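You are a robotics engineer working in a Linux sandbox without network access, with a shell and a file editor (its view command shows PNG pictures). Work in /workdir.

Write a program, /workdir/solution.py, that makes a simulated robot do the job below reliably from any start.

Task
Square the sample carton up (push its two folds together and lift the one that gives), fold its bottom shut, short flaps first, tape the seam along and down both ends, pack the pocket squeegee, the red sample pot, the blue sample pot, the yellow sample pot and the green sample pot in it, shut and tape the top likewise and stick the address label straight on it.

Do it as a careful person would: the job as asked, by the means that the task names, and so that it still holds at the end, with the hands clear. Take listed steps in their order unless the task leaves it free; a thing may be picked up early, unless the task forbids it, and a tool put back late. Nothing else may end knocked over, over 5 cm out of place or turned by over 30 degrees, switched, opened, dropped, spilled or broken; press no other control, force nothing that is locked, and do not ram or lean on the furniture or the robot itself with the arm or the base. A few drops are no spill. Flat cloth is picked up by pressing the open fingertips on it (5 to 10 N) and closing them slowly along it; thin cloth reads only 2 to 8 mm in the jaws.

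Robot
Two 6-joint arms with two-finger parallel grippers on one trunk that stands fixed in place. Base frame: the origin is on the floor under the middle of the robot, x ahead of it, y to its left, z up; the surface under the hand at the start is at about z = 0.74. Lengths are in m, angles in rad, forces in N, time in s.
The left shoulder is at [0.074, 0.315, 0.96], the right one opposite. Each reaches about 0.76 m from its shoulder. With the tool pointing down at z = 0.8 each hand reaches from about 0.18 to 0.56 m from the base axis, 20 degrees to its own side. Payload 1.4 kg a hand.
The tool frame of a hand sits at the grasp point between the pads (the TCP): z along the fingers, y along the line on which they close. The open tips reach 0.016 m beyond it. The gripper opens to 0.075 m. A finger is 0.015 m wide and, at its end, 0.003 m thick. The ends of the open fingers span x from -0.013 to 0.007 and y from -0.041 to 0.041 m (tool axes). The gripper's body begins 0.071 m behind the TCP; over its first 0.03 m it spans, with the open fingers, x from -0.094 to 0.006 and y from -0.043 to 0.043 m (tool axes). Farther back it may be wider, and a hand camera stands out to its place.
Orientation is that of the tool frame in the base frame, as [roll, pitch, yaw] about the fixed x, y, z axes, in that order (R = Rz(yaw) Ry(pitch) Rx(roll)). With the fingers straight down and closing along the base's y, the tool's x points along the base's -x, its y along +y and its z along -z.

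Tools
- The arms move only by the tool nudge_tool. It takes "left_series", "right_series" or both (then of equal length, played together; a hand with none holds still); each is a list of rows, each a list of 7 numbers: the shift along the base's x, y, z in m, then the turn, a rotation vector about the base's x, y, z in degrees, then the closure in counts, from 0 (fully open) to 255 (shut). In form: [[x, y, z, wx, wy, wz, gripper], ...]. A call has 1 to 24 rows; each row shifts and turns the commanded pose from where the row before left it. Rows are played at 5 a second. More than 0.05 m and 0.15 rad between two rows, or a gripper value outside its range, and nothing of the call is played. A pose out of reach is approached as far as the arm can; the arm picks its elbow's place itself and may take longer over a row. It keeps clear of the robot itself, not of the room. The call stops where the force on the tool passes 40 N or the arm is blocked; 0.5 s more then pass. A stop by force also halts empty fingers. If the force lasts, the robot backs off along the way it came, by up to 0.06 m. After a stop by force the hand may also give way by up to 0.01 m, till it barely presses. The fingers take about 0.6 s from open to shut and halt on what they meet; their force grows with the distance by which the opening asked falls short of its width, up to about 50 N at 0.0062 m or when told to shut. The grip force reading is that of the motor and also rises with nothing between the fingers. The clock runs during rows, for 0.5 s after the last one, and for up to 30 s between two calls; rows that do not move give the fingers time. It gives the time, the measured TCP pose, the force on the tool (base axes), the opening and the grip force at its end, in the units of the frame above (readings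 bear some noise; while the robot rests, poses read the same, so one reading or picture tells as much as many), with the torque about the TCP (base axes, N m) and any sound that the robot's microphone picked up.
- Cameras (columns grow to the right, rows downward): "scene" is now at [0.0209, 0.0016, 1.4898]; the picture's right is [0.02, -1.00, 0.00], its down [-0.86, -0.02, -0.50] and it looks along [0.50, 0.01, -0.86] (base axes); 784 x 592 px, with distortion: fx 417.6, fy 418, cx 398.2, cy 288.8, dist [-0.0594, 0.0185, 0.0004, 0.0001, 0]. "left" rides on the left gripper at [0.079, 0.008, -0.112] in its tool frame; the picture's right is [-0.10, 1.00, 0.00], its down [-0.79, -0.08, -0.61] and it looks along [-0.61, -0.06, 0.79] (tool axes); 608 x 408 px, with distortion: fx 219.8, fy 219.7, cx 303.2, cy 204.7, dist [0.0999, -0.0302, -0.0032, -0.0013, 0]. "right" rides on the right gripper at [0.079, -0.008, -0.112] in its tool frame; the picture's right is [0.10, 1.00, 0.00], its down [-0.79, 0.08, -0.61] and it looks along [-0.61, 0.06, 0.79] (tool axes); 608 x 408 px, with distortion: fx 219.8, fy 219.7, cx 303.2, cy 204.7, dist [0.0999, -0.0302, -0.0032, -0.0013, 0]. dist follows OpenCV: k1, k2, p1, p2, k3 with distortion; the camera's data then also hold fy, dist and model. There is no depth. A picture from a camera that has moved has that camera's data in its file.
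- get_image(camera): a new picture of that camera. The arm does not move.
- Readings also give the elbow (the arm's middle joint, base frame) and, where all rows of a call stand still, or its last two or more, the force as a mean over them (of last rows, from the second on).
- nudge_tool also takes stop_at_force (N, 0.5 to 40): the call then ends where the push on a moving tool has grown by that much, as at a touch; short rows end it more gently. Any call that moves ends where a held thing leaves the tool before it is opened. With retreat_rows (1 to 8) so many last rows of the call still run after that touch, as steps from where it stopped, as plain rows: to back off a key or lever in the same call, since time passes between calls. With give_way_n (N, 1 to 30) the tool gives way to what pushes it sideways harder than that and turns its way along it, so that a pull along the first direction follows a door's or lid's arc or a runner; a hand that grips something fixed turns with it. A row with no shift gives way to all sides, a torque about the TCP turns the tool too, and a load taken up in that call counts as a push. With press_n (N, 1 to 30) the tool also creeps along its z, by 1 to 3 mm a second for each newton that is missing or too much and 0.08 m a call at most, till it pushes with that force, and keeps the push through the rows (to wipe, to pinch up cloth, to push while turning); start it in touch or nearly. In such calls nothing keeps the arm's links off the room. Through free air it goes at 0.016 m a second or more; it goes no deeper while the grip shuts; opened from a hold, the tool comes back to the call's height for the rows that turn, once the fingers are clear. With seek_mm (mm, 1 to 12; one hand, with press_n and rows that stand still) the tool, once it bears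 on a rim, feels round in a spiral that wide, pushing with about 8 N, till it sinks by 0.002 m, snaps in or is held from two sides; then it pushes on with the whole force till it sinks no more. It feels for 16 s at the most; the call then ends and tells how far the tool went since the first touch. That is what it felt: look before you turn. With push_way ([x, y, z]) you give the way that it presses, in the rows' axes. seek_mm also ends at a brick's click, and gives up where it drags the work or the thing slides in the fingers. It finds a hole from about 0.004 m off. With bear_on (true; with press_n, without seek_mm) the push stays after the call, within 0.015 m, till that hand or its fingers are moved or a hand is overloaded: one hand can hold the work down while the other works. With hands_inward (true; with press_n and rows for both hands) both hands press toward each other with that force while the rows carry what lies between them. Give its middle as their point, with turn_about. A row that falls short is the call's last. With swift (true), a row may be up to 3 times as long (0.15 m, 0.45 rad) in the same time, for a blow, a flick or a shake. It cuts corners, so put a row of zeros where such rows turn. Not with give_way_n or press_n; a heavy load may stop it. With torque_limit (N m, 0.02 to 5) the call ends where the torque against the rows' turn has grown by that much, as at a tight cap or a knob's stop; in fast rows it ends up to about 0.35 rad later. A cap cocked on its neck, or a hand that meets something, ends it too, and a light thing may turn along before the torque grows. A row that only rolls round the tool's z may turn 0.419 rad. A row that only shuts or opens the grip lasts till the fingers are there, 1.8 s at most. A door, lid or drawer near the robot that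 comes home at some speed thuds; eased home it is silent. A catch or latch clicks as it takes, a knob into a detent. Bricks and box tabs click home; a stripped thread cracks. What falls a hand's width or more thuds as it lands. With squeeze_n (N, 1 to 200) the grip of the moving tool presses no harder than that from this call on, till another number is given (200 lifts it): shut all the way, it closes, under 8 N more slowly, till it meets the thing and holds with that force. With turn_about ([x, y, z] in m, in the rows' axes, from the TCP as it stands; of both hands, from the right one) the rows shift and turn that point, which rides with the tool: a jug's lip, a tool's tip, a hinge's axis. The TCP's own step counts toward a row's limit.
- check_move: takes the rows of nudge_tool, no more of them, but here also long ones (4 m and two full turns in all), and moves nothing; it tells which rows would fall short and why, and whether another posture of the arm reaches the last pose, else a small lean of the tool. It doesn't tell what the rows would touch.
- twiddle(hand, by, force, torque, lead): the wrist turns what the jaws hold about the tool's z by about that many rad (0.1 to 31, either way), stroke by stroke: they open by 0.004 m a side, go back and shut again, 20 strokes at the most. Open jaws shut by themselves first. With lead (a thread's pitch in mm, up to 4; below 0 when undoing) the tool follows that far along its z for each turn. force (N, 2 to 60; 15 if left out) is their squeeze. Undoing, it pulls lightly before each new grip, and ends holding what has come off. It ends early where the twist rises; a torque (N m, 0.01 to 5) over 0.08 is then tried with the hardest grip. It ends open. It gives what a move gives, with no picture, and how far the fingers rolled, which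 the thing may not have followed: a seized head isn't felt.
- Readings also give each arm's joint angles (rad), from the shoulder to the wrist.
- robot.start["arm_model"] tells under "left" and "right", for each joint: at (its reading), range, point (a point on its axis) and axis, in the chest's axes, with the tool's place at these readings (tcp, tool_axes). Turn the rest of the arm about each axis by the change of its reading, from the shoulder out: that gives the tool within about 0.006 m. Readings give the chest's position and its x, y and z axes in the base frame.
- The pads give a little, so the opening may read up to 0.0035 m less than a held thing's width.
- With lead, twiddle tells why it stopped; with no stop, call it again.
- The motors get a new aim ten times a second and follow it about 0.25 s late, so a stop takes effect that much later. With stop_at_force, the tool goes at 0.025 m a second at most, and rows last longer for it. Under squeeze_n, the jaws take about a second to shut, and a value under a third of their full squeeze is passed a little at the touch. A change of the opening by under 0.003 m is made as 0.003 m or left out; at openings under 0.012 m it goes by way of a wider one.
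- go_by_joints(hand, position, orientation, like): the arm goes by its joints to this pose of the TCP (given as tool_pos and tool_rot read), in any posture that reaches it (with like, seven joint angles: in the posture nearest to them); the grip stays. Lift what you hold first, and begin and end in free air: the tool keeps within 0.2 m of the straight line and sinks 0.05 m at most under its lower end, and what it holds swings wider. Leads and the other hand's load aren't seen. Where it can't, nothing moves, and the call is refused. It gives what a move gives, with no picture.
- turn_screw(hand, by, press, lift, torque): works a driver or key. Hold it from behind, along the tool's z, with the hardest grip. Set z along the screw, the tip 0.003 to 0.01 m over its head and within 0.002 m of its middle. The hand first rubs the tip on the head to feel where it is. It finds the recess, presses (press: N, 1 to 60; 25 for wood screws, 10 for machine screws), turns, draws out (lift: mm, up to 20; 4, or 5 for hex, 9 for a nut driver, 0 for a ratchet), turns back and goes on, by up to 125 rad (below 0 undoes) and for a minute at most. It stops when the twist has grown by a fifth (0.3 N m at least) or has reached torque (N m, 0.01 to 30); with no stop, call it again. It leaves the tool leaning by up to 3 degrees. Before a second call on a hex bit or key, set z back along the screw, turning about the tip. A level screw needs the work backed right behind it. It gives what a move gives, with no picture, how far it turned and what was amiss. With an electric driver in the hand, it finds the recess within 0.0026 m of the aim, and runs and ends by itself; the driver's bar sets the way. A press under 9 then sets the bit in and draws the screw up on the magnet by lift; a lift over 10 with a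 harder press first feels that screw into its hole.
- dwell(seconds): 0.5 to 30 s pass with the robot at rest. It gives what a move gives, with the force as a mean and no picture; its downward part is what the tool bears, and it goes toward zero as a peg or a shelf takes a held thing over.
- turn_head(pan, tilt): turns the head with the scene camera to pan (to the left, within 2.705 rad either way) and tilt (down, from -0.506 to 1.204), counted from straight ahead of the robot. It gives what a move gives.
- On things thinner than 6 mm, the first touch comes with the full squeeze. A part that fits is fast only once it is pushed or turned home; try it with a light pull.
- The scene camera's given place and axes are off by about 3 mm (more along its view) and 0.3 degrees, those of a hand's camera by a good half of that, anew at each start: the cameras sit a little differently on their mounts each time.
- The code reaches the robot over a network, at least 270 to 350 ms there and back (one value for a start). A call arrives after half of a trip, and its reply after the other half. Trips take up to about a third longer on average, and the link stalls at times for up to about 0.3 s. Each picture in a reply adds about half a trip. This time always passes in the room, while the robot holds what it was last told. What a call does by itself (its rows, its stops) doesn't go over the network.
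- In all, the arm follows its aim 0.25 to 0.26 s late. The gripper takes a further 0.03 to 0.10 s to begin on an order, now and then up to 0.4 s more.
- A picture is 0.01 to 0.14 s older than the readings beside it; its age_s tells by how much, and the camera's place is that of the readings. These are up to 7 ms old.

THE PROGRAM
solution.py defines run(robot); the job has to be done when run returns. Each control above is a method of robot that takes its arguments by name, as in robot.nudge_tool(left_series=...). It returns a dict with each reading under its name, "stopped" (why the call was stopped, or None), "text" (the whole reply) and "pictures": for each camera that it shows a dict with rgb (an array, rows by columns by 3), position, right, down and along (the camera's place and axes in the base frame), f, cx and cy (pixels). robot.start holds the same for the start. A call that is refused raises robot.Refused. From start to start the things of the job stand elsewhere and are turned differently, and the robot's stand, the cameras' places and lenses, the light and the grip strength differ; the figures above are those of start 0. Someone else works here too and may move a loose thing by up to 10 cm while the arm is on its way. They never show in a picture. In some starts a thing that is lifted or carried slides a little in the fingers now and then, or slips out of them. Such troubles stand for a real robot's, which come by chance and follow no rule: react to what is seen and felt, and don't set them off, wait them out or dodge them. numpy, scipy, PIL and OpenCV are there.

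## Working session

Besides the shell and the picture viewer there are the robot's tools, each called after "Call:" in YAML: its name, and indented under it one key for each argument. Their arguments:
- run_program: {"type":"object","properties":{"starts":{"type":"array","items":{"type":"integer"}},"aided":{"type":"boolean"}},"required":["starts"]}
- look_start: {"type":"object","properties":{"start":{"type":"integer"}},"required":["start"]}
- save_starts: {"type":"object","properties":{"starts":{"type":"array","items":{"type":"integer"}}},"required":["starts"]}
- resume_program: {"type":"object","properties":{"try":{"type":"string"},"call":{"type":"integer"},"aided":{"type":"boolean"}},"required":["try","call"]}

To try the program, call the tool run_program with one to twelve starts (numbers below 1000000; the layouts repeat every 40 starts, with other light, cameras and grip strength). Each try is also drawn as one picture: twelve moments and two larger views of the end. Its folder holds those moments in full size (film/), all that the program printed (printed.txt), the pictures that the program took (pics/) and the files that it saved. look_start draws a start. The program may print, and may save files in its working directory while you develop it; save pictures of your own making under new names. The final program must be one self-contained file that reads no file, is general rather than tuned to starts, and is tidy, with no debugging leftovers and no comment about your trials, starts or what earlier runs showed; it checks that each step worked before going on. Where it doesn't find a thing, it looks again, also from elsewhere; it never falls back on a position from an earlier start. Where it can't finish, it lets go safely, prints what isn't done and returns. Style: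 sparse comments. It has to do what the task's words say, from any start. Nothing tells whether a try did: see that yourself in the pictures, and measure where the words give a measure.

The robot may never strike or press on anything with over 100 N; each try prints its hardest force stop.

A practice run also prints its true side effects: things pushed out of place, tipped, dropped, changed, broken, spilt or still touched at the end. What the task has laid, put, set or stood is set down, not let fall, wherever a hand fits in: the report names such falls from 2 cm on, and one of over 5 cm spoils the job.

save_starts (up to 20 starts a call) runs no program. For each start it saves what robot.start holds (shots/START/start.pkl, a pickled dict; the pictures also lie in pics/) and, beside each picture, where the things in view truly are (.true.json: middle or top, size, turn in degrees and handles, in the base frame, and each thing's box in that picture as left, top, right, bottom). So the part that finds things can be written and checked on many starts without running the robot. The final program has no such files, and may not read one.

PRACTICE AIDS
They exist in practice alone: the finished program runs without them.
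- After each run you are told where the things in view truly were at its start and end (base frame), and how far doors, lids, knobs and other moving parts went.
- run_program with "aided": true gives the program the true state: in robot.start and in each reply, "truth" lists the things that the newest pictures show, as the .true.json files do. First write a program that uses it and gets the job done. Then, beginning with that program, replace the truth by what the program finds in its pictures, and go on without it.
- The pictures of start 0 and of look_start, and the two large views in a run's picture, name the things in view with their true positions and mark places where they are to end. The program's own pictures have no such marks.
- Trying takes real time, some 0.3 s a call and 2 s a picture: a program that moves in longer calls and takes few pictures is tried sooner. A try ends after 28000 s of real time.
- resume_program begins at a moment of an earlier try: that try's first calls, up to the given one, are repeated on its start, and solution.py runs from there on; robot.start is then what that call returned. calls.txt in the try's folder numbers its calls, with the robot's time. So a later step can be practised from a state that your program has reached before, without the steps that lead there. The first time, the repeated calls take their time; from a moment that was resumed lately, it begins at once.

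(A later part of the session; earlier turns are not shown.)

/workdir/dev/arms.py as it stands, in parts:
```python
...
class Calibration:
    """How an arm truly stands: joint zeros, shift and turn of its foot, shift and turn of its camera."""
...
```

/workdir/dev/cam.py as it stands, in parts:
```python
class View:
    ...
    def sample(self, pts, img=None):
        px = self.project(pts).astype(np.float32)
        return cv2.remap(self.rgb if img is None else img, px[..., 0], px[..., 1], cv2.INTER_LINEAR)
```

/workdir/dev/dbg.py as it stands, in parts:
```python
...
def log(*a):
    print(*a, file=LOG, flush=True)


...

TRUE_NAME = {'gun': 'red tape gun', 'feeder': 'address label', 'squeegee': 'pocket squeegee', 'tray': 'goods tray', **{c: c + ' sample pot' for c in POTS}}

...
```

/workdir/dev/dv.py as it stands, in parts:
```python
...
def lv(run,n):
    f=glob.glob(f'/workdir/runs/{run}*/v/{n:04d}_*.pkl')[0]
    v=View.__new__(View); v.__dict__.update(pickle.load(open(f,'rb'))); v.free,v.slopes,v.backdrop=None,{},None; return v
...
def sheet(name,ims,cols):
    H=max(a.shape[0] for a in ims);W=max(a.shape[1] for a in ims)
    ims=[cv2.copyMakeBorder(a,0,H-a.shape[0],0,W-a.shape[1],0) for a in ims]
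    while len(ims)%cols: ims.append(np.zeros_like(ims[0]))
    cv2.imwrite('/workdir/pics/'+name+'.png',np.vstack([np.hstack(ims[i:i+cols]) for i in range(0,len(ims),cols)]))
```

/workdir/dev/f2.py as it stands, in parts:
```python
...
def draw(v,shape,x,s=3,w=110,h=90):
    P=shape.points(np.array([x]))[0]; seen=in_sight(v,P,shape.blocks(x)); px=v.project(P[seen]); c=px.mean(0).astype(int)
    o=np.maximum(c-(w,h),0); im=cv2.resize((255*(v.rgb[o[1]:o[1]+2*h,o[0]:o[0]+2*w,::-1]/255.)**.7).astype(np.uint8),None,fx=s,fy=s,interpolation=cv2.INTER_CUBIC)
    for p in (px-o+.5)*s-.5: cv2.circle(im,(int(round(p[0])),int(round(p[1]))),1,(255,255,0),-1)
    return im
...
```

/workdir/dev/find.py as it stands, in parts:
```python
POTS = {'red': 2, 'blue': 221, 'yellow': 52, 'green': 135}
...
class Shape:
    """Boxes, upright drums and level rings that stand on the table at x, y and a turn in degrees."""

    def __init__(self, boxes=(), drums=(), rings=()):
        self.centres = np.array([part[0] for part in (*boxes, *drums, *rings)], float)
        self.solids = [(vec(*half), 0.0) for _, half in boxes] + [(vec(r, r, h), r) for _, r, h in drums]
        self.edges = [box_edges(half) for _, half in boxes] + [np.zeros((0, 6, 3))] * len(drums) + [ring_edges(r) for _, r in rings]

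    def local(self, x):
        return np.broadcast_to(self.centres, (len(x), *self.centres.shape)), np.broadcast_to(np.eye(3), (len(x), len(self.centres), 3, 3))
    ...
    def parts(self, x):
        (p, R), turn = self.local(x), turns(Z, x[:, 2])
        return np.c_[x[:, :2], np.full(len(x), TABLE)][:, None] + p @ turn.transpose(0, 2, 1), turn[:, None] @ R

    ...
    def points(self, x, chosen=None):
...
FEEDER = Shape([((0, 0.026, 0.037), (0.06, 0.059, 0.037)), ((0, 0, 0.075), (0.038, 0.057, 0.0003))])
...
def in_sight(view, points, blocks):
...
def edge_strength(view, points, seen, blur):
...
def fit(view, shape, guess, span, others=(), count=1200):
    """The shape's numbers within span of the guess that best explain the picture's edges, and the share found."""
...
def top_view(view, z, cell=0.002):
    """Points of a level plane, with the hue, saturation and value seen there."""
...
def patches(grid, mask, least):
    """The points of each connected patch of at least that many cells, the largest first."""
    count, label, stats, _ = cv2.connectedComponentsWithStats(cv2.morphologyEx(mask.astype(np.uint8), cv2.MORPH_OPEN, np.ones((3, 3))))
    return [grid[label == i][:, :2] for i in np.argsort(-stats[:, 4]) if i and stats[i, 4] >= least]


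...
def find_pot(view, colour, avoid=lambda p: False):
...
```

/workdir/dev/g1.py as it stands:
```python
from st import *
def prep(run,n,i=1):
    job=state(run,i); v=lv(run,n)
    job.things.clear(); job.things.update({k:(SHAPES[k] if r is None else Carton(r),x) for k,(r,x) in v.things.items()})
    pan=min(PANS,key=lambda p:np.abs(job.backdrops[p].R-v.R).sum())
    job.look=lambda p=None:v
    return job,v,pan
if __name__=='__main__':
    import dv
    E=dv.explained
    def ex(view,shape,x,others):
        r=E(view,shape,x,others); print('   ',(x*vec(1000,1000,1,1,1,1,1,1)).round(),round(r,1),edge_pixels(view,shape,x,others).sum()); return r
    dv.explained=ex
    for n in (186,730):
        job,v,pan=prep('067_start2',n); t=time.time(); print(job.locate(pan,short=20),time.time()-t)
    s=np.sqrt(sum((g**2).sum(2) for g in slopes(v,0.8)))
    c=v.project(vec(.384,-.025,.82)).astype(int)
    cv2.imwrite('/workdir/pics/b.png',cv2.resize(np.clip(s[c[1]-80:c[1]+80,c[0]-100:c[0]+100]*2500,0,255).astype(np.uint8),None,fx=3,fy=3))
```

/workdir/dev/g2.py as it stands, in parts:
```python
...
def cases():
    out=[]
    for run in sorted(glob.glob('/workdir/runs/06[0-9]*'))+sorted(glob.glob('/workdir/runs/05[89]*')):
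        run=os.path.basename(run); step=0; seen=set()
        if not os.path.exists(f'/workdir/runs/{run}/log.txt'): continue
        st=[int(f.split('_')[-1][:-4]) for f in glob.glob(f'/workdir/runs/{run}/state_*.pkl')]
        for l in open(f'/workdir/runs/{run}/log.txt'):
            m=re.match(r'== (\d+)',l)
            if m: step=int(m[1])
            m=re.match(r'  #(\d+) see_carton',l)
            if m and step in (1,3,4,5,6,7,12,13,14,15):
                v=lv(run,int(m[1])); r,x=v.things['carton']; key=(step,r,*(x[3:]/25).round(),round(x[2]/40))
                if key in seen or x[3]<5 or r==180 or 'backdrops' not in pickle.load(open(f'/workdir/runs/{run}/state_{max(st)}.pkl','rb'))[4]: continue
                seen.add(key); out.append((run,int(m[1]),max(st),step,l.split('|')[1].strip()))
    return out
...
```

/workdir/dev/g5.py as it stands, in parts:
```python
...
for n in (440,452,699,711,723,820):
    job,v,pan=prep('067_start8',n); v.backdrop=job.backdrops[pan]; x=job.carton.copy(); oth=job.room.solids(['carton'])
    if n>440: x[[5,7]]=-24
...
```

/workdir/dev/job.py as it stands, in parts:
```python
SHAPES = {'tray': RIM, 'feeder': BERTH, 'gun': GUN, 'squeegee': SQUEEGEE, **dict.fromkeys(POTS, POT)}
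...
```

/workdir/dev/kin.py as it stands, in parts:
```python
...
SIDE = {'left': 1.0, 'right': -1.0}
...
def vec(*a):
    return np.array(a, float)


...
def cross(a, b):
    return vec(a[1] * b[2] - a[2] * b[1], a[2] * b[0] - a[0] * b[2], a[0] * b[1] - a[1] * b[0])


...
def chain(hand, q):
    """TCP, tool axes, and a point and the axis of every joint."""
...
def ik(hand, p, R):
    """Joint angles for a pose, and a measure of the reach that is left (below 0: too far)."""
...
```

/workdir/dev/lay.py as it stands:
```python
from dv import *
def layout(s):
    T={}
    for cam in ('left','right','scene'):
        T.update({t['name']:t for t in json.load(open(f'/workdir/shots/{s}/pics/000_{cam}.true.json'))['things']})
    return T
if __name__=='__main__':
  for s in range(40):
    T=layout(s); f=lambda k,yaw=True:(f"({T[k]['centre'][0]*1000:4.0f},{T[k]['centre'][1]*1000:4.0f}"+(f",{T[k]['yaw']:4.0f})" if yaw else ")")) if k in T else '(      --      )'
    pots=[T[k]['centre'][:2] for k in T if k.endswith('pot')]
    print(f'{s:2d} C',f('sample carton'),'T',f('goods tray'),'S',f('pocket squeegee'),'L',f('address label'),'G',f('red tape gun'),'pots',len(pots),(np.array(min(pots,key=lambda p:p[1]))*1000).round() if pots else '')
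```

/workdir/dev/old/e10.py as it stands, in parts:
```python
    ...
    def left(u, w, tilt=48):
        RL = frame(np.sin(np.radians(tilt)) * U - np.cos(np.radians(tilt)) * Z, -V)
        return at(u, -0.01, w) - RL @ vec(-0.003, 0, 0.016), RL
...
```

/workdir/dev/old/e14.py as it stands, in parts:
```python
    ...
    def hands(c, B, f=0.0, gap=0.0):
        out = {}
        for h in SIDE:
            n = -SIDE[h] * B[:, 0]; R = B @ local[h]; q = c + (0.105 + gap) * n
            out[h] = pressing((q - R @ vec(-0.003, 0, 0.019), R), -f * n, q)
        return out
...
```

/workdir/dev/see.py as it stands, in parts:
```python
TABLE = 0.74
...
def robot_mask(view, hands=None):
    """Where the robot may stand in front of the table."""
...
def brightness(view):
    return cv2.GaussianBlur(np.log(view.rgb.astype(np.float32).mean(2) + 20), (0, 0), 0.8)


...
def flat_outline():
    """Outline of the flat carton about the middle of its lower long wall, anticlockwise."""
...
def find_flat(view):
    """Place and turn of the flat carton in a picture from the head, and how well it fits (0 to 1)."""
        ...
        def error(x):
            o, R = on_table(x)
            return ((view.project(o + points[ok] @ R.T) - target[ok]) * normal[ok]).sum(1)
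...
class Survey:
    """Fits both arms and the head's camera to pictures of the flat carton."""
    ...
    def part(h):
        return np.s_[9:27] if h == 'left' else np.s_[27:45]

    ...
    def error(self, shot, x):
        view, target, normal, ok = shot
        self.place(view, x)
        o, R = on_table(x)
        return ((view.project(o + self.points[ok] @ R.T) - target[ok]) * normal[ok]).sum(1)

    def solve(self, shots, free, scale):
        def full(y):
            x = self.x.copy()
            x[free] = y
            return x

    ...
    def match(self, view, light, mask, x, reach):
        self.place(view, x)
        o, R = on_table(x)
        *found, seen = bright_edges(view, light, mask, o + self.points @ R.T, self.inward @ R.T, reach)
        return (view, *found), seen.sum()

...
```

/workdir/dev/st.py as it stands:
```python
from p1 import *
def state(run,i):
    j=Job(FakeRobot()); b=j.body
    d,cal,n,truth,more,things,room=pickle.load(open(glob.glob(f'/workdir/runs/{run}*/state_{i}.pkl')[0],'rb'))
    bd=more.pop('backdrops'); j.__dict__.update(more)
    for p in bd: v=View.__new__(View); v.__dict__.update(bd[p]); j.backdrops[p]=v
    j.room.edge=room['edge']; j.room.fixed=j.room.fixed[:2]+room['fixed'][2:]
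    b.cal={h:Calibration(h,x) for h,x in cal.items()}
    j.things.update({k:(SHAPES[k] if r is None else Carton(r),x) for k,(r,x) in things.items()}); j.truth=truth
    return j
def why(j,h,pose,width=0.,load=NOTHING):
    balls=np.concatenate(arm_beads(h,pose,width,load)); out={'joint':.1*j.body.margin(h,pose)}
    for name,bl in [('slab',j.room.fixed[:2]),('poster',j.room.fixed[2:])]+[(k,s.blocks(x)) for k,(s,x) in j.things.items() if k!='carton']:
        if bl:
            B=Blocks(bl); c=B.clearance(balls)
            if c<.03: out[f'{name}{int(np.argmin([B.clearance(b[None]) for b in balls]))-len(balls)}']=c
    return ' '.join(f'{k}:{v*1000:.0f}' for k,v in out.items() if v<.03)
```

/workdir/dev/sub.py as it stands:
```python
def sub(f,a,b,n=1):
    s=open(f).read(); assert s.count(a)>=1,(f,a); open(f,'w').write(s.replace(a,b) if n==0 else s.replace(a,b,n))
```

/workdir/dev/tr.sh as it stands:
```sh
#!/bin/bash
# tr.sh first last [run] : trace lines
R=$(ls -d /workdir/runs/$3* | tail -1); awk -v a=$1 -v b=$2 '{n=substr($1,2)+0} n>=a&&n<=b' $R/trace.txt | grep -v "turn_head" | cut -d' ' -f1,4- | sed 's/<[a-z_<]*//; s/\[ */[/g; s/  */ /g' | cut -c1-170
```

```bash
cd /workdir/dev; ./tr.sh 609 616 067_start5; ./tr.sh 653 662 067_start5; ls ../runs/067_start5/v | awk -F_ '$1>=595' | tr '\n' ' '; cat > g6.py <<'E'
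from dv import *
from f2 import draw
ims=[]
for n,k in ((611,'squeegee'),(655,'red'),(669,'red')):
    f=min(glob.glob('/workdir/runs/067_start5/v/*left.pkl'),key=lambda f:abs(int(f[-13:-9])-n)); v=lv('067_start5',int(f[-13:-9]))
    t=v.truth[{'squeegee':'pocket squeegee','red':'red sample pot'}[k]]; print(t['centre'],v.things[k])
    ims.append(draw(v,SHAPES[k],vec(*t['centre'][:2],t['yaw']),2,110,90))
sheet('b',ims,3)
E
python3 g6.py
```

```text
#609 hover t=1334 | l [689 359 851] lag [2 4 2] 1d F [-10 -2 0] w68 
#611 descend t=1337 | l [689 355 778] lag [-18 -1 -8] 2d F [2 1 2] w68 
#612 descend t=1338 | l [690 355 776] lag [-17 -1 -10] 1d F [-4 0 4] w68 
#613 descend t=1339 | l [690 355 775] lag [-18 -1 -11] 2d F [2 2 6] w68 
#614 descend t=1340 | l [692 356 773] lag [-15 0 9] 1d F [-3 1 10] w68 
#615 descend t=1341 | l [691 356 772] lag [-16 0 8] 1d F [2 3 12] w68 
#616 descend t=1342 | l [691 356 770] lag [-16 0 6] 1d F [-2 2 14] w68 
#653 hover t=1415 | l [600 307 866] lag [0 1 -2] 0d F [-11 1 -2] w68 
#655 descend t=1417 | l [591 293 810] lag [-21 3 5] 3d F [-3 1 9] w68 
#656 descend t=1418 | l [592 292 809] lag [-19 2 4] 3d F [-3 1 10] w68 
#657 descend t=1419 | l [593 291 801] lag [-19 0 -4] 3d F [-2 1 11] w68 
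#658 descend t=1420 | l [597 291 807] lag [-14 1 22] 1d F [-2 1 16] w68 
#659 descend t=1421 | l [606 287 805] lag [-5 -3 20] 2d F [-4 3 20] w68 
#660 descend t=1422 | l [608 288 807] lag [-4 -2 23] 2d F [-4 2 22] w68 
#661 pick t=1429 | l [618 275 808] lag [7 -15 23] 5d F [-4 0 22] w15 
#662 rise t=1431 | l [609 289 860] lag [0 -1 -4] 1d F [7 -1 -1] w0 
0596_left.pkl 0607_scene.pkl 0610_left.pkl 0629_left.pkl 0637_scene.pkl 0648_left.pkl 0650_scene.pkl 0654_left.pkl 0665_scene.pkl 0668_left.pkl 0678_scene.pkl 0680_scene.pkl 0682_scene.pkl 0684_left.pkl 0686_left.pkl 0688_left.pkl 0691_scene.pkl 0693_scene.pkl 0695_scene.pkl 0697_scene.pkl 0699_left.pkl 0701_left.pkl 0703_left.pkl 0706_scene.pkl 0708_scene.pkl 0710_scene.pkl 0712_scene.pkl 0714_left.pkl 0716_left.pkl 0718_left.pkl [0.675, 0.375, 0.755] (None, array([  0.6721,   0.3756, 129.0799]))
[0.632, 0.286, 0.765] (None, array([0.6056, 0.3057, 0.    ]))
[0.64, 0.289, 0.765] (None, array([0.6373, 0.2893, 0.    ]))
```

View /workdir/pics/b.png

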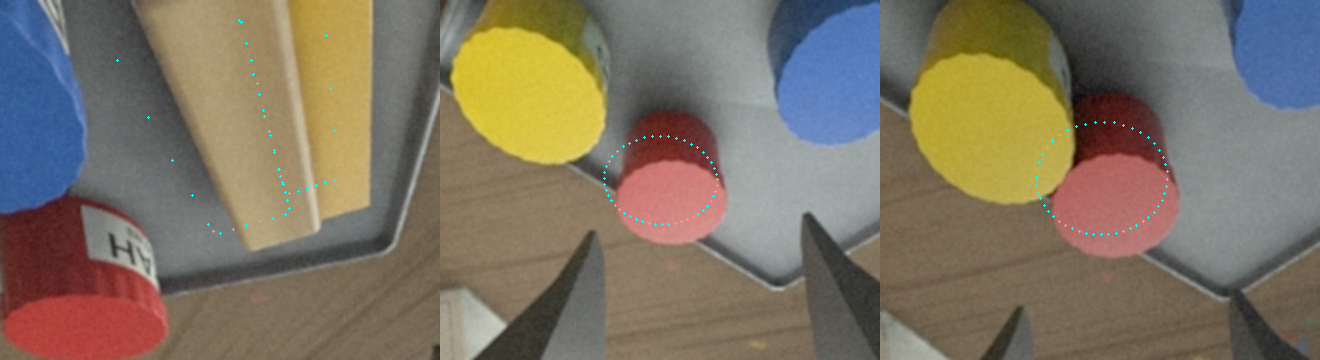

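```bash
cd /workdir/dev; cat see.py
```

```text
TABLE = 0.74
PARK = {h: (vec(0.27, 0.52 * SIDE[h], 0.99), rot(Z, 35 * SIDE[h]) @ rot(Y, -25) @ DOWN) for h in SIDE}


def box_corners(lo, hi):
    return np.array([[x, y, z] for x in (lo[0], hi[0]) for y in (lo[1], hi[1]) for z in (lo[2], hi[2])])


def hand_hulls(width):
    """Convex pieces that cover a hand, in tool axes."""
    w = width / 2
    hulls = [box_corners((-0.094, -0.05, -0.11), (0.008, 0.05, -0.069))]
    for s in (-1, 1):
        hulls.append(np.r_[box_corners((-0.013, s * w, 0.016), (0.007, s * (w + 0.004), 0.016)),
                           box_corners((-0.06, s * w, -0.085), (0.008, s * (w + 0.034), -0.06))])
    return hulls


def robot_mask(view, hands=None):
    """Where the robot may stand in front of the table."""
    mask = np.zeros((view.h, view.w), np.uint8)
    ball = box_corners((-1, -1, -1), (1, 1, 1)) * 0.6
    ball = np.r_[ball, np.eye(3), -np.eye(3)]
    solids = [box_corners((-0.1, -0.42, 0.85), (0.165, 0.42, 0.895))]
    for h, (p, R, width) in view.hands.items():
        if hands is not None and h not in hands:
            continue
        solids += [p + c @ R.T for c in hand_hulls(width)]
        if h != view.name:
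            P = chain(h, ik(h, p, R)[0])[2]
            links = [(P[0], P[1], 0.055), (P[1], P[2], 0.055), (P[2], P[3], 0.055), (P[3], P[4], 0.055),
                     (P[4], p + R @ vec(-0.044, 0, -0.1), 0.04),
                     (p + R @ vec(-0.02, 0, -0.13), p + R @ vec(0.085, 0, -0.122), 0.028)]
            solids += [np.r_[a + r * ball, b + r * ball] for a, b, r in links]
    for pts in solids:
        i, j = np.triu_indices(len(pts), 1)
        pts = np.concatenate([pts[i] + t * (pts[j] - pts[i]) for t in np.linspace(0, 1, 7)])
        c = (pts - view.p) @ view.R
        pts = pts[c[:, 2] > 0.45 * np.linalg.norm(c, axis=1)]
        if len(pts) > 2:
            cv2.fillConvexPoly(mask, cv2.convexHull(view.project(pts).astype(np.int32)), 1)
    mask = cv2.dilate(mask, np.ones((7, 7), np.uint8))
    mask[:3] = mask[-3:] = 1
    mask[:, :3] = mask[:, -3:] = 1
    return mask


def brightness(view):
    return cv2.GaussianBlur(np.log(view.rgb.astype(np.float32).mean(2) + 20), (0, 0), 0.8)


def along_edges(edges, spacing):
    points, tangents = [], []
    for a, b in edges:
        n = max(2, int(np.linalg.norm(b - a) / spacing))
        points += [a + t * (b - a) for t in (np.arange(n) + 0.5) / n]
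        tangents += [unit(b - a)] * n
    return np.array(points), np.array(tangents)


def flat_outline():
    """Outline of the flat carton about the middle of its lower long wall, anticlockwise."""
    a, b = 0.1228, 0.1268
    lines = [(-0.1, -a, 0.042, -a), (0.049, -b, 0.25, -b), (0.25, b, 0.049, b), (0.042, a, -0.1, a),
             (0.2513, -b, 0.2513, -0.055), (0.2553, -0.045, 0.2553, 0.045), (0.2513, 0.055, 0.2513, b),
             (-0.1013, a, -0.1013, 0.052), (-0.1053, 0.045, -0.1053, -0.045), (-0.1013, -0.052, -0.1013, -a)]

    def point(u, v):
        return vec(u, v, min(0.013, 0.0075 + (u + 0.105) * 0.035))
    return along_edges([(point(*l[:2]), point(*l[2:])) for l in lines], 0.008)


def on_table(x):
    return vec(x[0], x[1], TABLE), _rz(x[2])


def bright_edges(view, light, mask, points, inward, reach):
    """For each model point the strongest rise in brightness nearby, across its edge."""
    px = view.project(points)
    t = view.project(points + 0.002 * np.cross(inward, Z)) - px
    normal = np.c_[-t[:, 1], t[:, 0]] / (np.linalg.norm(t, axis=1)[:, None] + 1e-9)
    normal *= np.sign((normal * (view.project(points + 0.002 * inward) - px)).sum(1))[:, None]
    s = np.arange(-reach, reach + 0.1, 0.25)
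    line = px[:, None] + normal[:, None] * s[None, :, None]
    where = [line[..., 1], line[..., 0]]
    hidden = map_coordinates(mask, where, order=0, cval=1) > 0
    rise = np.gradient(map_coordinates(light, where, order=1, mode='nearest'), axis=1) * 4 * ~hidden
    k = rise.argmax(1)
    seen = ~hidden[:, len(s) // 2] & ((points - view.p) @ view.R[:, 2] > 0.03)
    return line[np.arange(len(px)), k], normal, seen & (rise.max(1) > 0.03) & (k > 0) & (k < len(s) - 1), seen


def find_flat(view):
    """Place and turn of the flat carton in a picture from the head, and how well it fits (0 to 1)."""
    points, tangents = flat_outline()
    inward = np.cross(Z, tangents)
    light, mask, cell = brightness(view), robot_mask(view), 0.003
    xs, ys = np.arange(-0.05, 0.95, cell), np.arange(-0.7, 0.7, cell)
    grid = np.stack([*np.meshgrid(xs, ys, indexing='ij'), np.full((len(xs), len(ys)), TABLE + 0.012)], -1)
    top = cv2.GaussianBlur(view.sample(grid, light), (0, 0), 1.0)
    free = view.sample(grid, 1.0 - mask.astype(np.float32)) > 0.99
    gx, gy = [g * free for g in np.gradient(top)]
    i0, i1, j0, j1 = 85, 235, 120, 345
    best = (-1e9,)
    for yaw in np.radians(np.arange(-150, -29, 1.5)):
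        R = _rz(yaw)
        score = np.zeros((i1 - i0, j1 - j0), np.float32)
        for (di, dj), n in zip(np.round((points[::2] @ R.T)[:, :2] / cell).astype(int).clip(-85, 95), inward[::2] @ R.T):
            part = np.s_[i0 + di:i1 + di, j0 + dj:j1 + dj]
            score += np.clip(gx[part] * n[0] + gy[part] * n[1], -0.02, 0.06)
        i, j = np.unravel_index(score.argmax(), score.shape)
        best = max(best, (score[i, j], xs[i0 + i], ys[j0 + j], yaw))
    x = np.array(best[1:])
    for reach in (4, 3, 2):
        o, R = on_table(x)
        target, normal, ok, seen = bright_edges(view, light, mask, o + points @ R.T, inward @ R.T, reach)

        def error(x):
            o, R = on_table(x)
            return ((view.project(o + points[ok] @ R.T) - target[ok]) * normal[ok]).sum(1)
        if ok.sum() < 20:
            return x, 0.0
        x = least_squares(error, x, loss='cauchy', f_scale=0.7).x
    return x, (abs(error(x)) < 1.5).sum() / len(points)


def survey_poses(body, h, flat, count, seed):
    """Varied postures from which the hand's camera sees most of the flat carton."""
    o, R = on_table(flat)
    middle = o + R @ vec(0.075, 0, 0.01)
    rng, found = np.random.default_rng(seed), []
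    for _ in range(3000):
        R = rot(Z, -SIDE[h] * rng.uniform(-20, 120)) @ rot(X, rng.uniform(-40, 40)) @ rot(Y, rng.uniform(-40, 25)) @ DOWN
        eye = middle - R @ unit(vec(-0.22, 0, 1)) * rng.uniform(0.29, 0.36)
        p = eye - R @ vec(0.079, 0, -0.112)
        q, margin = body.cal[h].joints(p, R)
        if margin > 0.25 and 0.88 < p[2] < 1.02 and eye[2] > 0.97 and 0.24 < p[0] < middle[0] + 0.04:
            found.append((q, (p, R)))
    chosen = [min(found, key=lambda f: np.linalg.norm(f[0][3:] - vec(1.0, PI / 2, 0)))]
    while len(chosen) < count:
        chosen.append(max(found, key=lambda f: min(np.linalg.norm(f[0] - c[0]) for c in chosen)))
    way = chosen[:1]
    rest = chosen[1:]
    while rest:
        way.append(rest.pop(int(np.argmin([np.linalg.norm(c[0] - way[-1][0]) for c in rest]))))
    return [pose for _, pose in way]


class Survey:
    """Fits both arms and the head's camera to pictures of the flat carton."""

    def __init__(self, body, view, flat):
        self.body, self.shots = body, []
        self.points, tangents = flat_outline()
        self.inward = np.cross(Z, tangents)
        self.x = np.r_[flat, np.zeros(42)]
        self.sigma = np.r_[1.0, 1.0, 1.0, 0.003, 0.003, 0.005, np.radians([0.25] * 3), Calibration.SIGMA, Calibration.SIGMA]
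        self.prior = self.x.copy()
        self.add(view)

    @staticmethod
    def part(h):
        return np.s_[9:27] if h == 'left' else np.s_[27:45]

    def place(self, view, x):
        if view.name == 'scene':
            p, R = view.given
            view.p, view.R = p + R @ x[3:6], R @ expm(x[6:9])
        else:
            view.p, view.R = Calibration(view.name, x[self.part(view.name)]).camera(view.reading, *view.given)

    def error(self, shot, x):
        view, target, normal, ok = shot
        self.place(view, x)
        o, R = on_table(x)
        return ((view.project(o + self.points[ok] @ R.T) - target[ok]) * normal[ok]).sum(1)

    def solve(self, shots, free, scale):
        def full(y):
            x = self.x.copy()
            x[free] = y
            return x

        def errors(y):
            x = full(y)
            e = np.concatenate([self.error(s, x) for s in shots]) / scale
            return np.r_[0.5 * np.sign(e) * np.sqrt(np.log1p(e * e)), ((x - self.prior) / self.sigma)[free]]
        return full(least_squares(errors, self.x[free], x_scale=self.sigma[free].clip(0, 0.05), max_nfev=12).x)

    def match(self, view, light, mask, x, reach):
        self.place(view, x)
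        o, R = on_table(x)
        *found, seen = bright_edges(view, light, mask, o + self.points @ R.T, self.inward @ R.T, reach)
        return (view, *found), seen.sum()

    def add(self, view):
        light, mask = brightness(view), robot_mask(view)
        if view.name == 'scene':
            for reach in (5, 3, 2):
                shot = self.match(view, light, mask, self.x, reach)[0]
                self.x = self.solve(self.shots + [shot], np.s_[:9], 1.0)
            self.shots.append(shot)
            return True
        known = [s for s in self.shots if s[0].name == view.name]
        free, before, best = self.part(view.name), self.x, (0.6, None, None)
        for reaches in ((8, 5, 3, 2), (28, 18, 12, 8, 5, 3, 2), (16, 12, 8, 5, 3, 2)):
            self.x = before
            for reach in reaches:
                shot, seen = self.match(view, light, mask, self.x, reach)
                self.x = self.solve(known + [shot], free, max(1.0, reach / 4))
            share = (abs(self.error(shot, self.x)) < 1.5).sum() / max(seen, 60)
            if share > best[0]:
                best = share, self.x, shot
            if share > 0.9:
                break
        self.x = before
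        if best[1] is None:
            return False
        self.x = best[1]
        self.shots.append(best[2])
        self.apply()
        return True

    def apply(self):
        for h in SIDE:
            self.body.cal[h] = Calibration(h, self.x[self.part(h)].copy())
            self.body.goal[h] = pressing(self.body.cal[h].true(*self.body.sent[h]))
        self.body.head = self.x[3:9].copy()

    def finish(self):
        self.x = self.solve(self.shots, np.s_[:], 1.0)
        self.apply()
        return self.x[:3].copy()


def swing(body, **goals):
    """Moves through free air, evenly in the joints."""
    ways = {}
    for h, goal in goals.items():
        q0, q1 = (body.cal[h].joints(*pose[:2])[0] for pose in (body.aim(h), goal))
        body.trim[h] = np.zeros(6)
        ways[h] = q0, q1
    n = max(int(np.ceil(np.abs(q1 - q0).max() / 0.095)) for q0, q1 in ways.values()) + 1
    body.move(**{h: [body.cal[h].true(*chain(h, q0 + (q1 - q0) * (k + 1) / n)[:2]) for k in range(n)]
                 for h, (q0, q1) in ways.items()}, step=0.049, turn=0.148)
```

```bash
cd /workdir/dev; cat > g7.py <<'E'
from g1 import *
from scipy.optimize import minimize
NM={c:c+' sample pot' for c in POTS}; NM['squeegee']='pocket squeegee'; NM['gun']='red tape gun'; NM['feeder']='address label'
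SH={**SHAPES,'feeder':FEEDER}
def pose_error(v):
    P,blocks=[],[]
    for k,n in NM.items():
        t=v.truth.get(n)
        if t and t['centre'][2]<.82 and abs(t['centre'][1])>.12 and t.get('tilt',0)<3:
            x=vec(*t['centre'][:2],t['yaw']); P.append(SH[k].points(x[None])[0]); blocks+=SH[k].blocks(x)
    if len(P)<3: return None
    P=np.concatenate(P); tcp=v.hands[v.name][0]; rng=np.random.default_rng(0)
    def moved(d): return tcp+np.einsum('kij,kei->kej',Rotation.from_rotvec(d[:,3:]).as_matrix(),(P.reshape(-1,3)-tcp)[None]-d[:,None,:3]).reshape(len(d),*P.shape)
    seen=in_sight(v,P,blocks); mean,C=np.zeros(6),np.diag([.01]*3+[.03]*3)**2
    for blur in [4.5]*5+[3.]*4+[2.]*4+[1.3]*5+[.8]*5:
        d=rng.multivariate_normal(mean,C,900); s=np.log1p(edge_strength(v,moved(d),seen,blur)/.05)@seen.mean(1); e=d[np.argsort(-s)[:70]]
        C=.7*np.cov(e.T)*1.3+.3*C*.7; mean=e.mean(0)
    return mean,s.max()/seen.mean(1).sum(),len(blocks)
if __name__=='__main__':
  for run in ('067_start16','067_start2','067_start5','067_start8'):
    j=state(run,1); c=j.body.cal['left'].x; print(run,np.degrees(c[:6]).round(1),(c[6:9]*1000).round(),np.degrees(c[9:12]).round(1)); k=0
    for f in sorted(glob.glob(f'/workdir/runs/{run}/v/*left.pkl')):
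        v=lv(run,int(f[-13:-9]))
        if v.n<100 or k>7: continue
        r=pose_error(v)
        if r and r[1]>.45: k+=1; print(' ',v.n,(v.hands['left'][0]*1000).round(),'q',ik('left',*v.reading)[0].round(1),'dp',(r[0][:3]*1000).round(),'dr',np.degrees(r[0][3:]).round(1),round(r[1],2))
E
python3 g7.py | sed 's/  */ /g; s/\. / /g; s/\.\]/]/g'
```

```text
067_start16 [0.1 0.6 0.6 2.2 0.2 0.3] [10 2 1] [ 0.3 -0.5 -0 ]
 458 [452 289 858] q [-0.1 0.7 1.4 1.2 1.6 1.7] dp [-1 -2 5] dr [ 0.4 -2.7 -0.2] 1.11
 475 [358 385 850] q [-0.3 0.3 2 0.7 1.6 -0 ] dp [9 1 4] dr [-0.8 4.2 -1.5] 0.54
 495 [384 -37 966] q [ 0.9 0.8 0.8 1.3 1.6 -0.3] dp [-20 13 9] dr [-1.2 2.1 3 ] 0.52
 501 [385 206 873] q [0.3 0.3 1.8 0.8 1.6 0.1] dp [-1 9 7] dr [-5.9 -1 -1.7] 0.5
 523 [411 -31 989] q [ 0.9 0.8 0.7 1.4 1.8 -0.5] dp [-32 48 31] dr [ 0.1 -2.1 0.1] 0.67
 529 [367 288 872] q [ 0 0.2 2 0.8 1.5 -0.1] dp [ 5 -3 3] dr [1.6 1.6 0.2] 0.55
 552 [365 -35 981] q [ 0.8 0.7 0.8 1.4 1.2 -0.5] dp [45 79 60] dr [ 0.1 11.8 -1 ] 0.51
 558 [303 190 865] q [ 0.3 -0.3 2.7 0.1 1.2 -0.5] dp [ 1 0 -1] dr [-1 -0.5 9.4] 0.82
067_start2 [-0.2 0.3 0.3 4.5 -2.1 2.7] [20 5 -6] [ 0.5 -0.9 0.1]
 575 [417 381 851] q [-0.3 0.4 1.8 0.9 1.7 1.6] dp [-1 -1 0] dr [-0.9 -0.2 0.7] 0.74
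 660 [282 271 864] q [-0.2 -0.3 2.6 0.6 0.9 -1.4] dp [-2 -0 1] dr [ 0.3 -0.8 0.3] 0.53
 683 [411 -84 973] q [ 0.9 0.3 1.7 0.1 1.6 -0.5] dp [-17 27 -14] dr [-2.3 5.1 5.2] 0.84
 689 [255 338 865] q [ 0.3 -0.4 2.6 0.7 2.3 1.4] dp [-3 -4 5] dr [-1.9 -0.3 2.1] 1.56
067_start5 [-0.3 0.4 1 2.9 -0.1 0.9] [10 -0 1] [ 0.1 -0.7 0.1]
 596 [664 369 855] q [-0.1 1.2 0.5 0.9 1.3 -1.1] dp [-11 -0 -7] dr [-0.8 -0.2 0.5] 0.56
 610 [689 359 851] q [-0.2 1.3 0.5 0.8 1.1 -1 ] dp [ -9 -3 -11] dr [-0.6 1.3 -0.5] 0.83
 629 [413 256 848] q [0.1 0.4 1.9 0.6 1.4 0 ] dp [7 3 6] dr [-2.7 1.2 -0.6] 0.83
 648 [429 34 963] q [ 0.7 0.6 1 1.2 1.6 -0.5] dp [-8 48 17] dr [-3.5 5.8 1.8] 0.6
 654 [600 307 866] q [-0 1.1 0.5 1.2 1.5 -0.2] dp [-8 -3 -7] dr [0.5 0.5 0 ] 0.66
 668 [632 294 870] q [ 0 1.1 0.5 1 1.5 -0.2] dp [-9 -3 -6] dr [ 0.3 0.6 -0.2] 0.54
 684 [330 304 999] q [-0 0 1.7 1.3 1.6 -0 ] dp [-23 -1 39] dr [-1.6 4.3 -8.7] 0.54
 686 [296 166 999] q [ 0.5 0.1 1.7 1.3 1.6 -0 ] dp [4 4 1] dr [-0.6 -0.6 -0.2] 1.15
067_start8 [-0.5 0.6 -0 -1 0.3 0.9] [-12 -2 7] [0.2 0.2 0.1]
 499 [ 330 305 1001] q [-0 0.1 1.6 1.3 1.6 -0 ] dp [12 17 3] dr [-3 0.7 -2.1] 0.79
 524 [ 328 300 1000] q [-0 0.1 1.6 1.3 1.6 -0 ] dp [ 2 0 -0] dr [ 0.1 -1.6 0.3] 0.81
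 575 [421 -8 961] q [ 0.8 0.9 0.7 1.4 1.7 -0.3] dp [-101 73 58] dr [ 0.7 -1.1 5.2] 0.57
 617 [454 171 871] q [0.2 0.6 1.4 1.1 1.6 1.4] dp [ 8 -6 21] dr [-2.7 3.3 0.2] 0.79
 684 [464 7 984] q [ 0.8 0.9 0.6 1.4 1.8 -0.5] dp [-113 -29 -78] dr [-10.9 -2.1 13.6] 0.52
 726 [531 196 870] q [ 0.2 1.1 0.6 1.3 1.5 -0 ] dp [ 3 -3 2] dr [ 0.2 -2.7 -0.7] 0.84
 753 [393 11 979] q [ 0.6 0.7 0.9 1.4 1.2 -0.6] dp [-147 71 55] dr [ 2.5 -4 19.6] 0.88
 783 [427 258 867] q [ 0.1 0.1 2.3 -0 1.5 -0.1] dp [3 5 1] dr [-3.9 -0.6 -0.5] 1.05
```

```bash
cd /workdir/dev; cat > g8.py <<'E'
from g7 import *
import dv
from multiprocessing import Pool
def torque(h,q):
    p,R,P,A=chain(h,q); pts=np.array([P[2],P[3],P[4],p+R@vec(-.03,0,-.09)]); m=vec(1.0,.8,.4,.7)*9.8
    return np.array([sum(m[k]*A[j]@cross(pts[k]-P[j],-Z) for k in range(max(0,j-1),4)) if j in(1,2,3,4) else 0 for j in range(6)])
class Cal2(Calibration):
    SIGMA=np.r_[Calibration.SIGMA,np.radians([.15,.2,.5,1.])]
    def __init__(s,h,x=None): super().__init__(h,np.zeros(22) if x is None else x)
    def true(s,p,R):
        q=ik(s.hand,p,R)[0]; p,R=chain(s.hand,q+s.x[:6]+np.r_[0,s.x[18:22],0]*(torque(s.hand,q)-vec(0,7,5,0,0,0)))[:2]
        return s.foot+s.tilt@(p-s.foot)+s.x[6:9],s.tilt@R
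def work(a):
    run,flex=a; j=state(run,1); V=[lv(run,int(f.split('/')[-1][:4])) for f in sorted(glob.glob(f'/workdir/runs/{run}/v/00[0-3]*'))]
    sc=[v for v in V if v.name=='scene'][:3]; hv=[v for v in V if v.name!='scene'][:12]
    dv.Calibration=Cal2; Survey.part=staticmethod(lambda h:np.s_[9:31] if h=='left' else np.s_[31:53])
    S=Survey.__new__(Survey); S.body,S.shots=j.body,[]; S.points,t=flat_outline(); S.inward=np.cross(Z,t)
    flat=find_flat(sc[2])[0]; S.prior=np.r_[flat,np.zeros(50)]; S.x=np.r_[flat,j.body.head,j.body.cal['left'].x,0,0,0,0,j.body.cal['right'].x,0,0,0,0]
    sg=Cal2.SIGMA.copy(); sg[18:]*=1 if flex else 1e-4; S.sigma=np.r_[1,1,1,.003,.003,.005,np.radians([.25]*3),sg,sg]
    for reach in (4,2,2):
        S.shots=[S.match(v,brightness(v),robot_mask(v),S.x,reach)[0] for v in sc+hv]; S.x=S.solve(S.shots,np.s_[:],1.)
    out=f'{run} flex{flex}'
    for h in SIDE:
        c=S.x[S.part(h)]; e=np.concatenate([S.error(s,S.x) for s in S.shots if s[0].name==h])
        out+=f'\n   {h} cost {(.25*np.log1p(e*e)).sum():.1f}+{((c/sg)**2).sum():.1f} z{np.degrees(c[:6]).round(1)} {(c[6:9]*1000).round()} {np.degrees(c[9:12]).round(1)} F{np.degrees(c[18:]).round(2)}'
        if not flex: out+=f' q2 {np.sort([ik(h,*v.reading)[0][1] for v in hv if v.name==h])[[0,-1]].round(1)}'
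    if run.endswith('5'):
        for n in (610,629,654): v=lv(run,n); out+=f' d{((Cal2("left",S.x[9:31]).true(*v.reading)[0]-v.hands["left"][0])*1000).round()}'
    return out
if __name__=='__main__':
    for o in Pool(2).map(work,[(f'067_start{s}',f) for s in (16,2,5,8) for f in (0,1)],1): print(o)
E
OMP_NUM_THREADS=1 python3 g8.py | sed 's/  */ /g; s/\. / /g; s/\.\]/]/g'
```

```text
067_start16 flex0
 left cost 26.5+9.4 z[ 0 0.4 0.4 2.4 0.5 -0.4] [13 4 3] [-0.1 0.7 -0 ] F[ 0 -0 -0 -0] q2 [-0.1 0.7]
 right cost 14.6+4.2 z[-0.2 0.1 0.5 0.9 -1.2 0 ] [ 5 -0 -0] [-0.2 -0.3 -0.1] F[-0 0 0 -0] q2 [-0.6 0.5]
067_start16 flex1
 left cost 24.9+7.6 z[ 0 -0.2 1.3 2.2 0.3 -0.1] [16 0 1] [-0.1 0.4 -0 ] F[ 0.05 -0.1 -0.06 -0.02]
 right cost 12.0+2.9 z[-0.2 0 0.1 1.1 -1.2 0 ] [ 4 -1 1] [-0.3 -0.3 -0.1] F[-0.01 0.01 0.24 0.06]
067_start2 flex0
 left cost 18.2+17.5 z[-0.3 0.3 0.3 4.6 -2.1 2.7] [20 5 -6] [ 0.5 -0.8 0.1] F[ 0 0 -0 0] q2 [-0.4 0.6]
 right cost 17.1+6.0 z[ 0.1 0.7 0.6 0.2 1.2 -0.7] [4 3 1] [-0.3 -1 0 ] F[-0 -0 0 -0] q2 [-0.9 0.4]
067_start2 flex1
 left cost 17.5+17.7 z[-0.3 0.1 0.3 4.8 -2 2.7] [21 4 -8] [ 0.4 -0.9 0.1] F[0.03 0.05 0.16 0.42]
 right cost 18.1+6.5 z[ 0.1 0.6 0.7 0.3 1.1 -0.7] [5 3 1] [-0.4 -0.9 0 ] F[ 0.06 -0.03 0.5 0.21]
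067_start5 flex0
 left cost 19.3+7.8 z[-0.3 0.5 1 2.9 -0.1 0.9] [10 -0 1] [ 0.1 -0.7 0.1] F[ 0 -0 -0 -0] q2 [0 0.7]
 right cost 14.2+8.1 z[-0.5 0 -0.3 -3.6 -3.8 -0.3] [-20 -7 2] [-0.3 -0.2 -0.1] F[ 0 -0 -0 0] q2 [0 0.8] d[-0 0 0] d[-0 0 0] d[-0 0 0]
067_start5 flex1
 left cost 18.2+6.2 z[-0.3 0.1 1.2 3 -0.1 0.9] [11 -1 -0] [ 0.2 -0.7 0.1] F[ 0.03 -0.07 0.03 -0.36]
 right cost 14.0+7.7 z[-0.4 -0.1 -0.1 -3.5 -3.7 -0.1] [-19 -7 1] [-0.2 -0.3 -0.1] F[ 0.03 -0.09 0.01 0.45] d[ 0 -1 -1] d[ 0 -1 -1] d[ 0 -1 -1]
067_start8 flex0
 left cost 16.5+5.2 z[-0.5 0.6 -0 -1 0.2 0.9] [-12 -2 7] [0.2 0.2 0.1] F[ 0 -0 -0 -0] q2 [0.6 1 ]
 right cost 13.8+3.8 z[-0.2 0.2 0.5 1 -0.8 0.2] [4 1 2] [-0.3 -0.2 -0.1] F[ 0 -0 -0 -0] q2 [-0 0.7]
067_start8 flex1
 left cost 15.6+4.1 z[-0.5 0.3 0.3 -1.1 0.2 0.9] [-11 -3 5] [0.1 0.1 0.1] F[ 0.04 -0.01 0.1 -0.18]
 right cost 13.3+3.3 z[-0.2 0 0.7 1.1 -0.8 0.2] [6 1 1] [-0.3 -0.2 -0 ] F[ 0.02 -0.04 0.01 0.05]
```

```bash
cd /workdir/dev; python3 - <<'E'
from sub import sub
sub('find.py','''    """Boxes, upright drums and level rings that stand on the table at x, y and a turn in degrees."""''','''    """Boxes, upright drums and level rings that stand on the table at x, y and a turn in degrees; a fourth number raises them."""''')
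sub('find.py','np.full(len(x), TABLE)][:, None]','TABLE + x[:, -1] * (x.shape[1] == 4)][:, None]')
E
cat > g9.py <<'E'
from g7 import *
import re
for run in ('067_start16','067_start2','067_start5','067_start8'):
    out=run
    for l in open(f'/workdir/runs/{run}/log.txt'):
        m=re.match(r'  #(\d+) hover (\w+) \[(\S+) (\S+) (\S+)\]',l)
        if not m: continue
        h='right' if m[2]=='gun' else 'left'
        n=max(k for k in (int(f.split('/')[-1][:4]) for f in glob.glob(f'/workdir/runs/{run}/v/*{h}.pkl')) if k<int(m[1])); v=lv(run,n)
        oth=[b for k,(r,x) in v.things.items() if k not in(m[2],'carton') for b in SHAPES[k].blocks(x)]
        x,s=fit(v,SHAPES[m[2]],(*v.things[m[2]][1],0),(.03,.03,0 if m[2] in POTS else 8,.012),oth,3600)
        t=v.truth[NM[m[2]]]; out+=f'\n  {m[2][:3]} {((x[:2]-t["centre"][:2])*1000).round()} z{x[3]*1000:.0f} {s:.2f}'
        if m[2] in POTS: y=find_pot(v,m[2]); out+=' -' if y is None else f' f{((y[:2]-t["centre"][:2])*1000).round()}'
    print(out.replace('\n',' |'))
E
python3 g9.py | sed 's/  */ /g; s/\. / /g; s/\.\]/]/g'
```

```text
067_start16 | gun [-2 1] z4 0.97 | squ [-4 1] z-4 0.99 | squ [-2 2] z-6 0.99 | red [-1 1] z-4 1.00 f[-3 2] | blu [-1 1] z-4 0.99 f[-3 1] | yel [-2 -0] z-0 0.99 f[-2 0] | gre [-3 -3] z-2 0.97 f[-3 0] | gun [-3 -0] z3 0.98
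067_start2 | gun [-4 -3] z3 1.02 | gun [-4 -2] z3 1.04 | squ [-30 -8] z-12 0.57 | red [ 3 -0] z-6 0.97 f[1 0] | blu [3 2] z-4 0.96 f[1 1] | yel [ 1 -1] z-1 0.99 f[1 0] | gre [2 4] z-3 0.99 f[1 2] | gun [-4 -3] z3 1.04
067_start5 | gun [ 3 -2] z3 1.07 | gun [ 0 -2] z4 0.99 | gun [ 1 -1] z6 1.00 | squ [17 -7] z8 0.72 | squ [ 23 -11] z10 0.84 | squ [-5 1] z-8 0.94 | red [9 3] z7 0.99 f[14 1] | red [-34 -29] z4 1.00 f[15 1]
067_start8 | gun [ 6 -1] z2 1.05 | gun [-1 2] z5 1.04 | squ [-7 1] z-5 0.92 | squ [-6 2] z-5 1.00 | red [-3 10] z-17 0.63 - | blu [-7 3] z-4 0.99 f[-9 3] | yel [-5 1] z-1 0.99 f[-6 1] | gre [-4 3] z-2 1.00 f[-6 3] | gun [-0 2] z6 1.01
```

```bash
cd /workdir/dev; cat > g10.py <<'E'
from g7 import *
from f2 import draw
ims=[]
for run,n,k in (('067_start5',678,'red'),('067_start5',686,'red'),('067_start8',617,'red'),('067_start2',1007,'feeder'),('067_start2',1022,'feeder')):
    v=lv(run,n); t=v.truth[NM[k]]; x=vec(*t['centre'][:2],t['yaw']); print(t['centre'],t.get('tilt'))
    ims.append(draw(v,SH[k],x,2 if v.name=='scene' else 1,*((60,60) if v.name=='scene' else (120,120))))
    c=v.sample((vec(*x[:2],TABLE+.046)+np.random.uniform(-.012,.012,(1,30,3))*(1,1,0))).mean(1); print(cv2.cvtColor(np.float32(c[None]/255),cv2.COLOR_RGB2HSV),fit(v,SH[k],x,(.01,.01,3)))
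sheet('b',ims,5)
E
python3 g10.py
```

```text
[0.662, 0.294, 0.765] 0
[[[1.6418 0.5888 0.7302]]] (array([  0.6588,   0.2944, 145.6508]), 0.9950582040380026)
[0.662, 0.294, 0.765] 0
[[[5.0571 0.3855 0.861 ]]] (array([  0.6525,   0.2935, 137.8349]), 0.9901581696180123)
[0.457, 0.183, 0.765] 0
[[[9.5138 0.591  0.6095]]] (array([ 0.4485,  0.1845, -0.4033]), 0.6105334248153248)
[0.446, -0.339, 0.815] 0
[[[153.582    0.045    0.7784]]] (array([  0.4455,  -0.3396, -94.7628]), 0.9363734304805442)
[0.446, -0.339, 0.815] 0
[[[153.5632   0.0441   0.7742]]] (array([  0.4455,  -0.3396, -94.9521]), 0.9383740709212105)
```

View /workdir/pics/b.png

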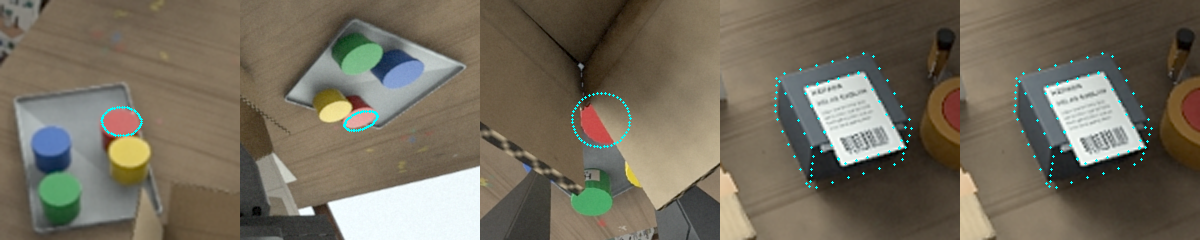

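```bash
cd /workdir/dev; cat f1.py; cat > g11.py <<'E'
from g7 import *
for n in (1007,1009,1022):
    view=lv('067_start2',n)
    grid, hue, sat, val = top_view(view, TABLE + 0.075)
    ground = cv2.morphologyEx(val, cv2.MORPH_OPEN, np.ones((61, 61)))
    mask = cv2.morphologyEx(((sat < 0.2) & (val > 1.7 * ground + 0.1)).astype(np.uint8), cv2.MORPH_CLOSE, np.ones((7, 7)))
    for patch in patches(grid, mask * (grid[..., 1] < -0.2), 800): print(n,len(patch),np.round(sum(cv2.minAreaRect(patch.astype(np.float32))[:2],()),3))
E
python3 g11.py
```

```text
from dv import *
from lay import layout
E={}
def err(k,x,t,turn=True):
    if t is None: return '' if x is None else ' ?'
    if x is None:
        f=v.sample(vec(*t['centre'])+np.array([[(a,b,0) for a in (-.04,0,.04) for b in (-.04,0,.04)]]),v.free).mean()
        return f' MISS{f:.1f}' if f>0.7 else ''
    e=np.r_[(x[:2]-t['centre'][:2])*1000,((x[2]-t['yaw']+180)%360-180)*turn]; E.setdefault(k,[]).append(e)
    return '' if np.linalg.norm(e[:2])<11 and abs(e[2])<3 else f' BAD{e.round()}'
for s in map(int,sys.argv[1:]) if sys.argv[1:] else range(40):
    v=start_view(s); T=layout(s); t0=time.time(); out=[]
    P={c:find_pot(v,c) for c in POTS}
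    for c in POTS: out.append((c,err('pot',P[c],T.get(c+' sample pot'),0)))
    pots=[x for x in P.values() if x is not None]
    q=find_squeegee(v,pots); out.append(('sq',err('sq',q,T.get('pocket squeegee'))))
    if q is not None: out.append(('tray',err('tray',find_tray(v,q,pots),T.get('goods tray'))))
    out.append(('label',err('label',find_label(v),T.get('address label'))))
    out.append(('gun',err('gun',find_gun(v),T.get('red tape gun'))))
    po=find_poster(v)
    if any(e and e!=' ?' and 'MISS' in e for k,e in out): print(s,*[k+e for k,e in out if e and e!=' ?'],'|',None if po is None else (po.ravel()*1000).round(),round(find_table_edge(v),3),f'{time.time()-t0:.1f}s',flush=True)
for k,a in E.items(): a=np.array(a); print(k,len(a),np.median(a,0).round(1),a.std(0).round(1))
1007 2401 [ 0.445 -0.335  0.091  0.119]
1009 2376 [ 0.445 -0.335  0.09   0.119]
1022 2398 [ 0.445 -0.336  0.089  0.119]
```

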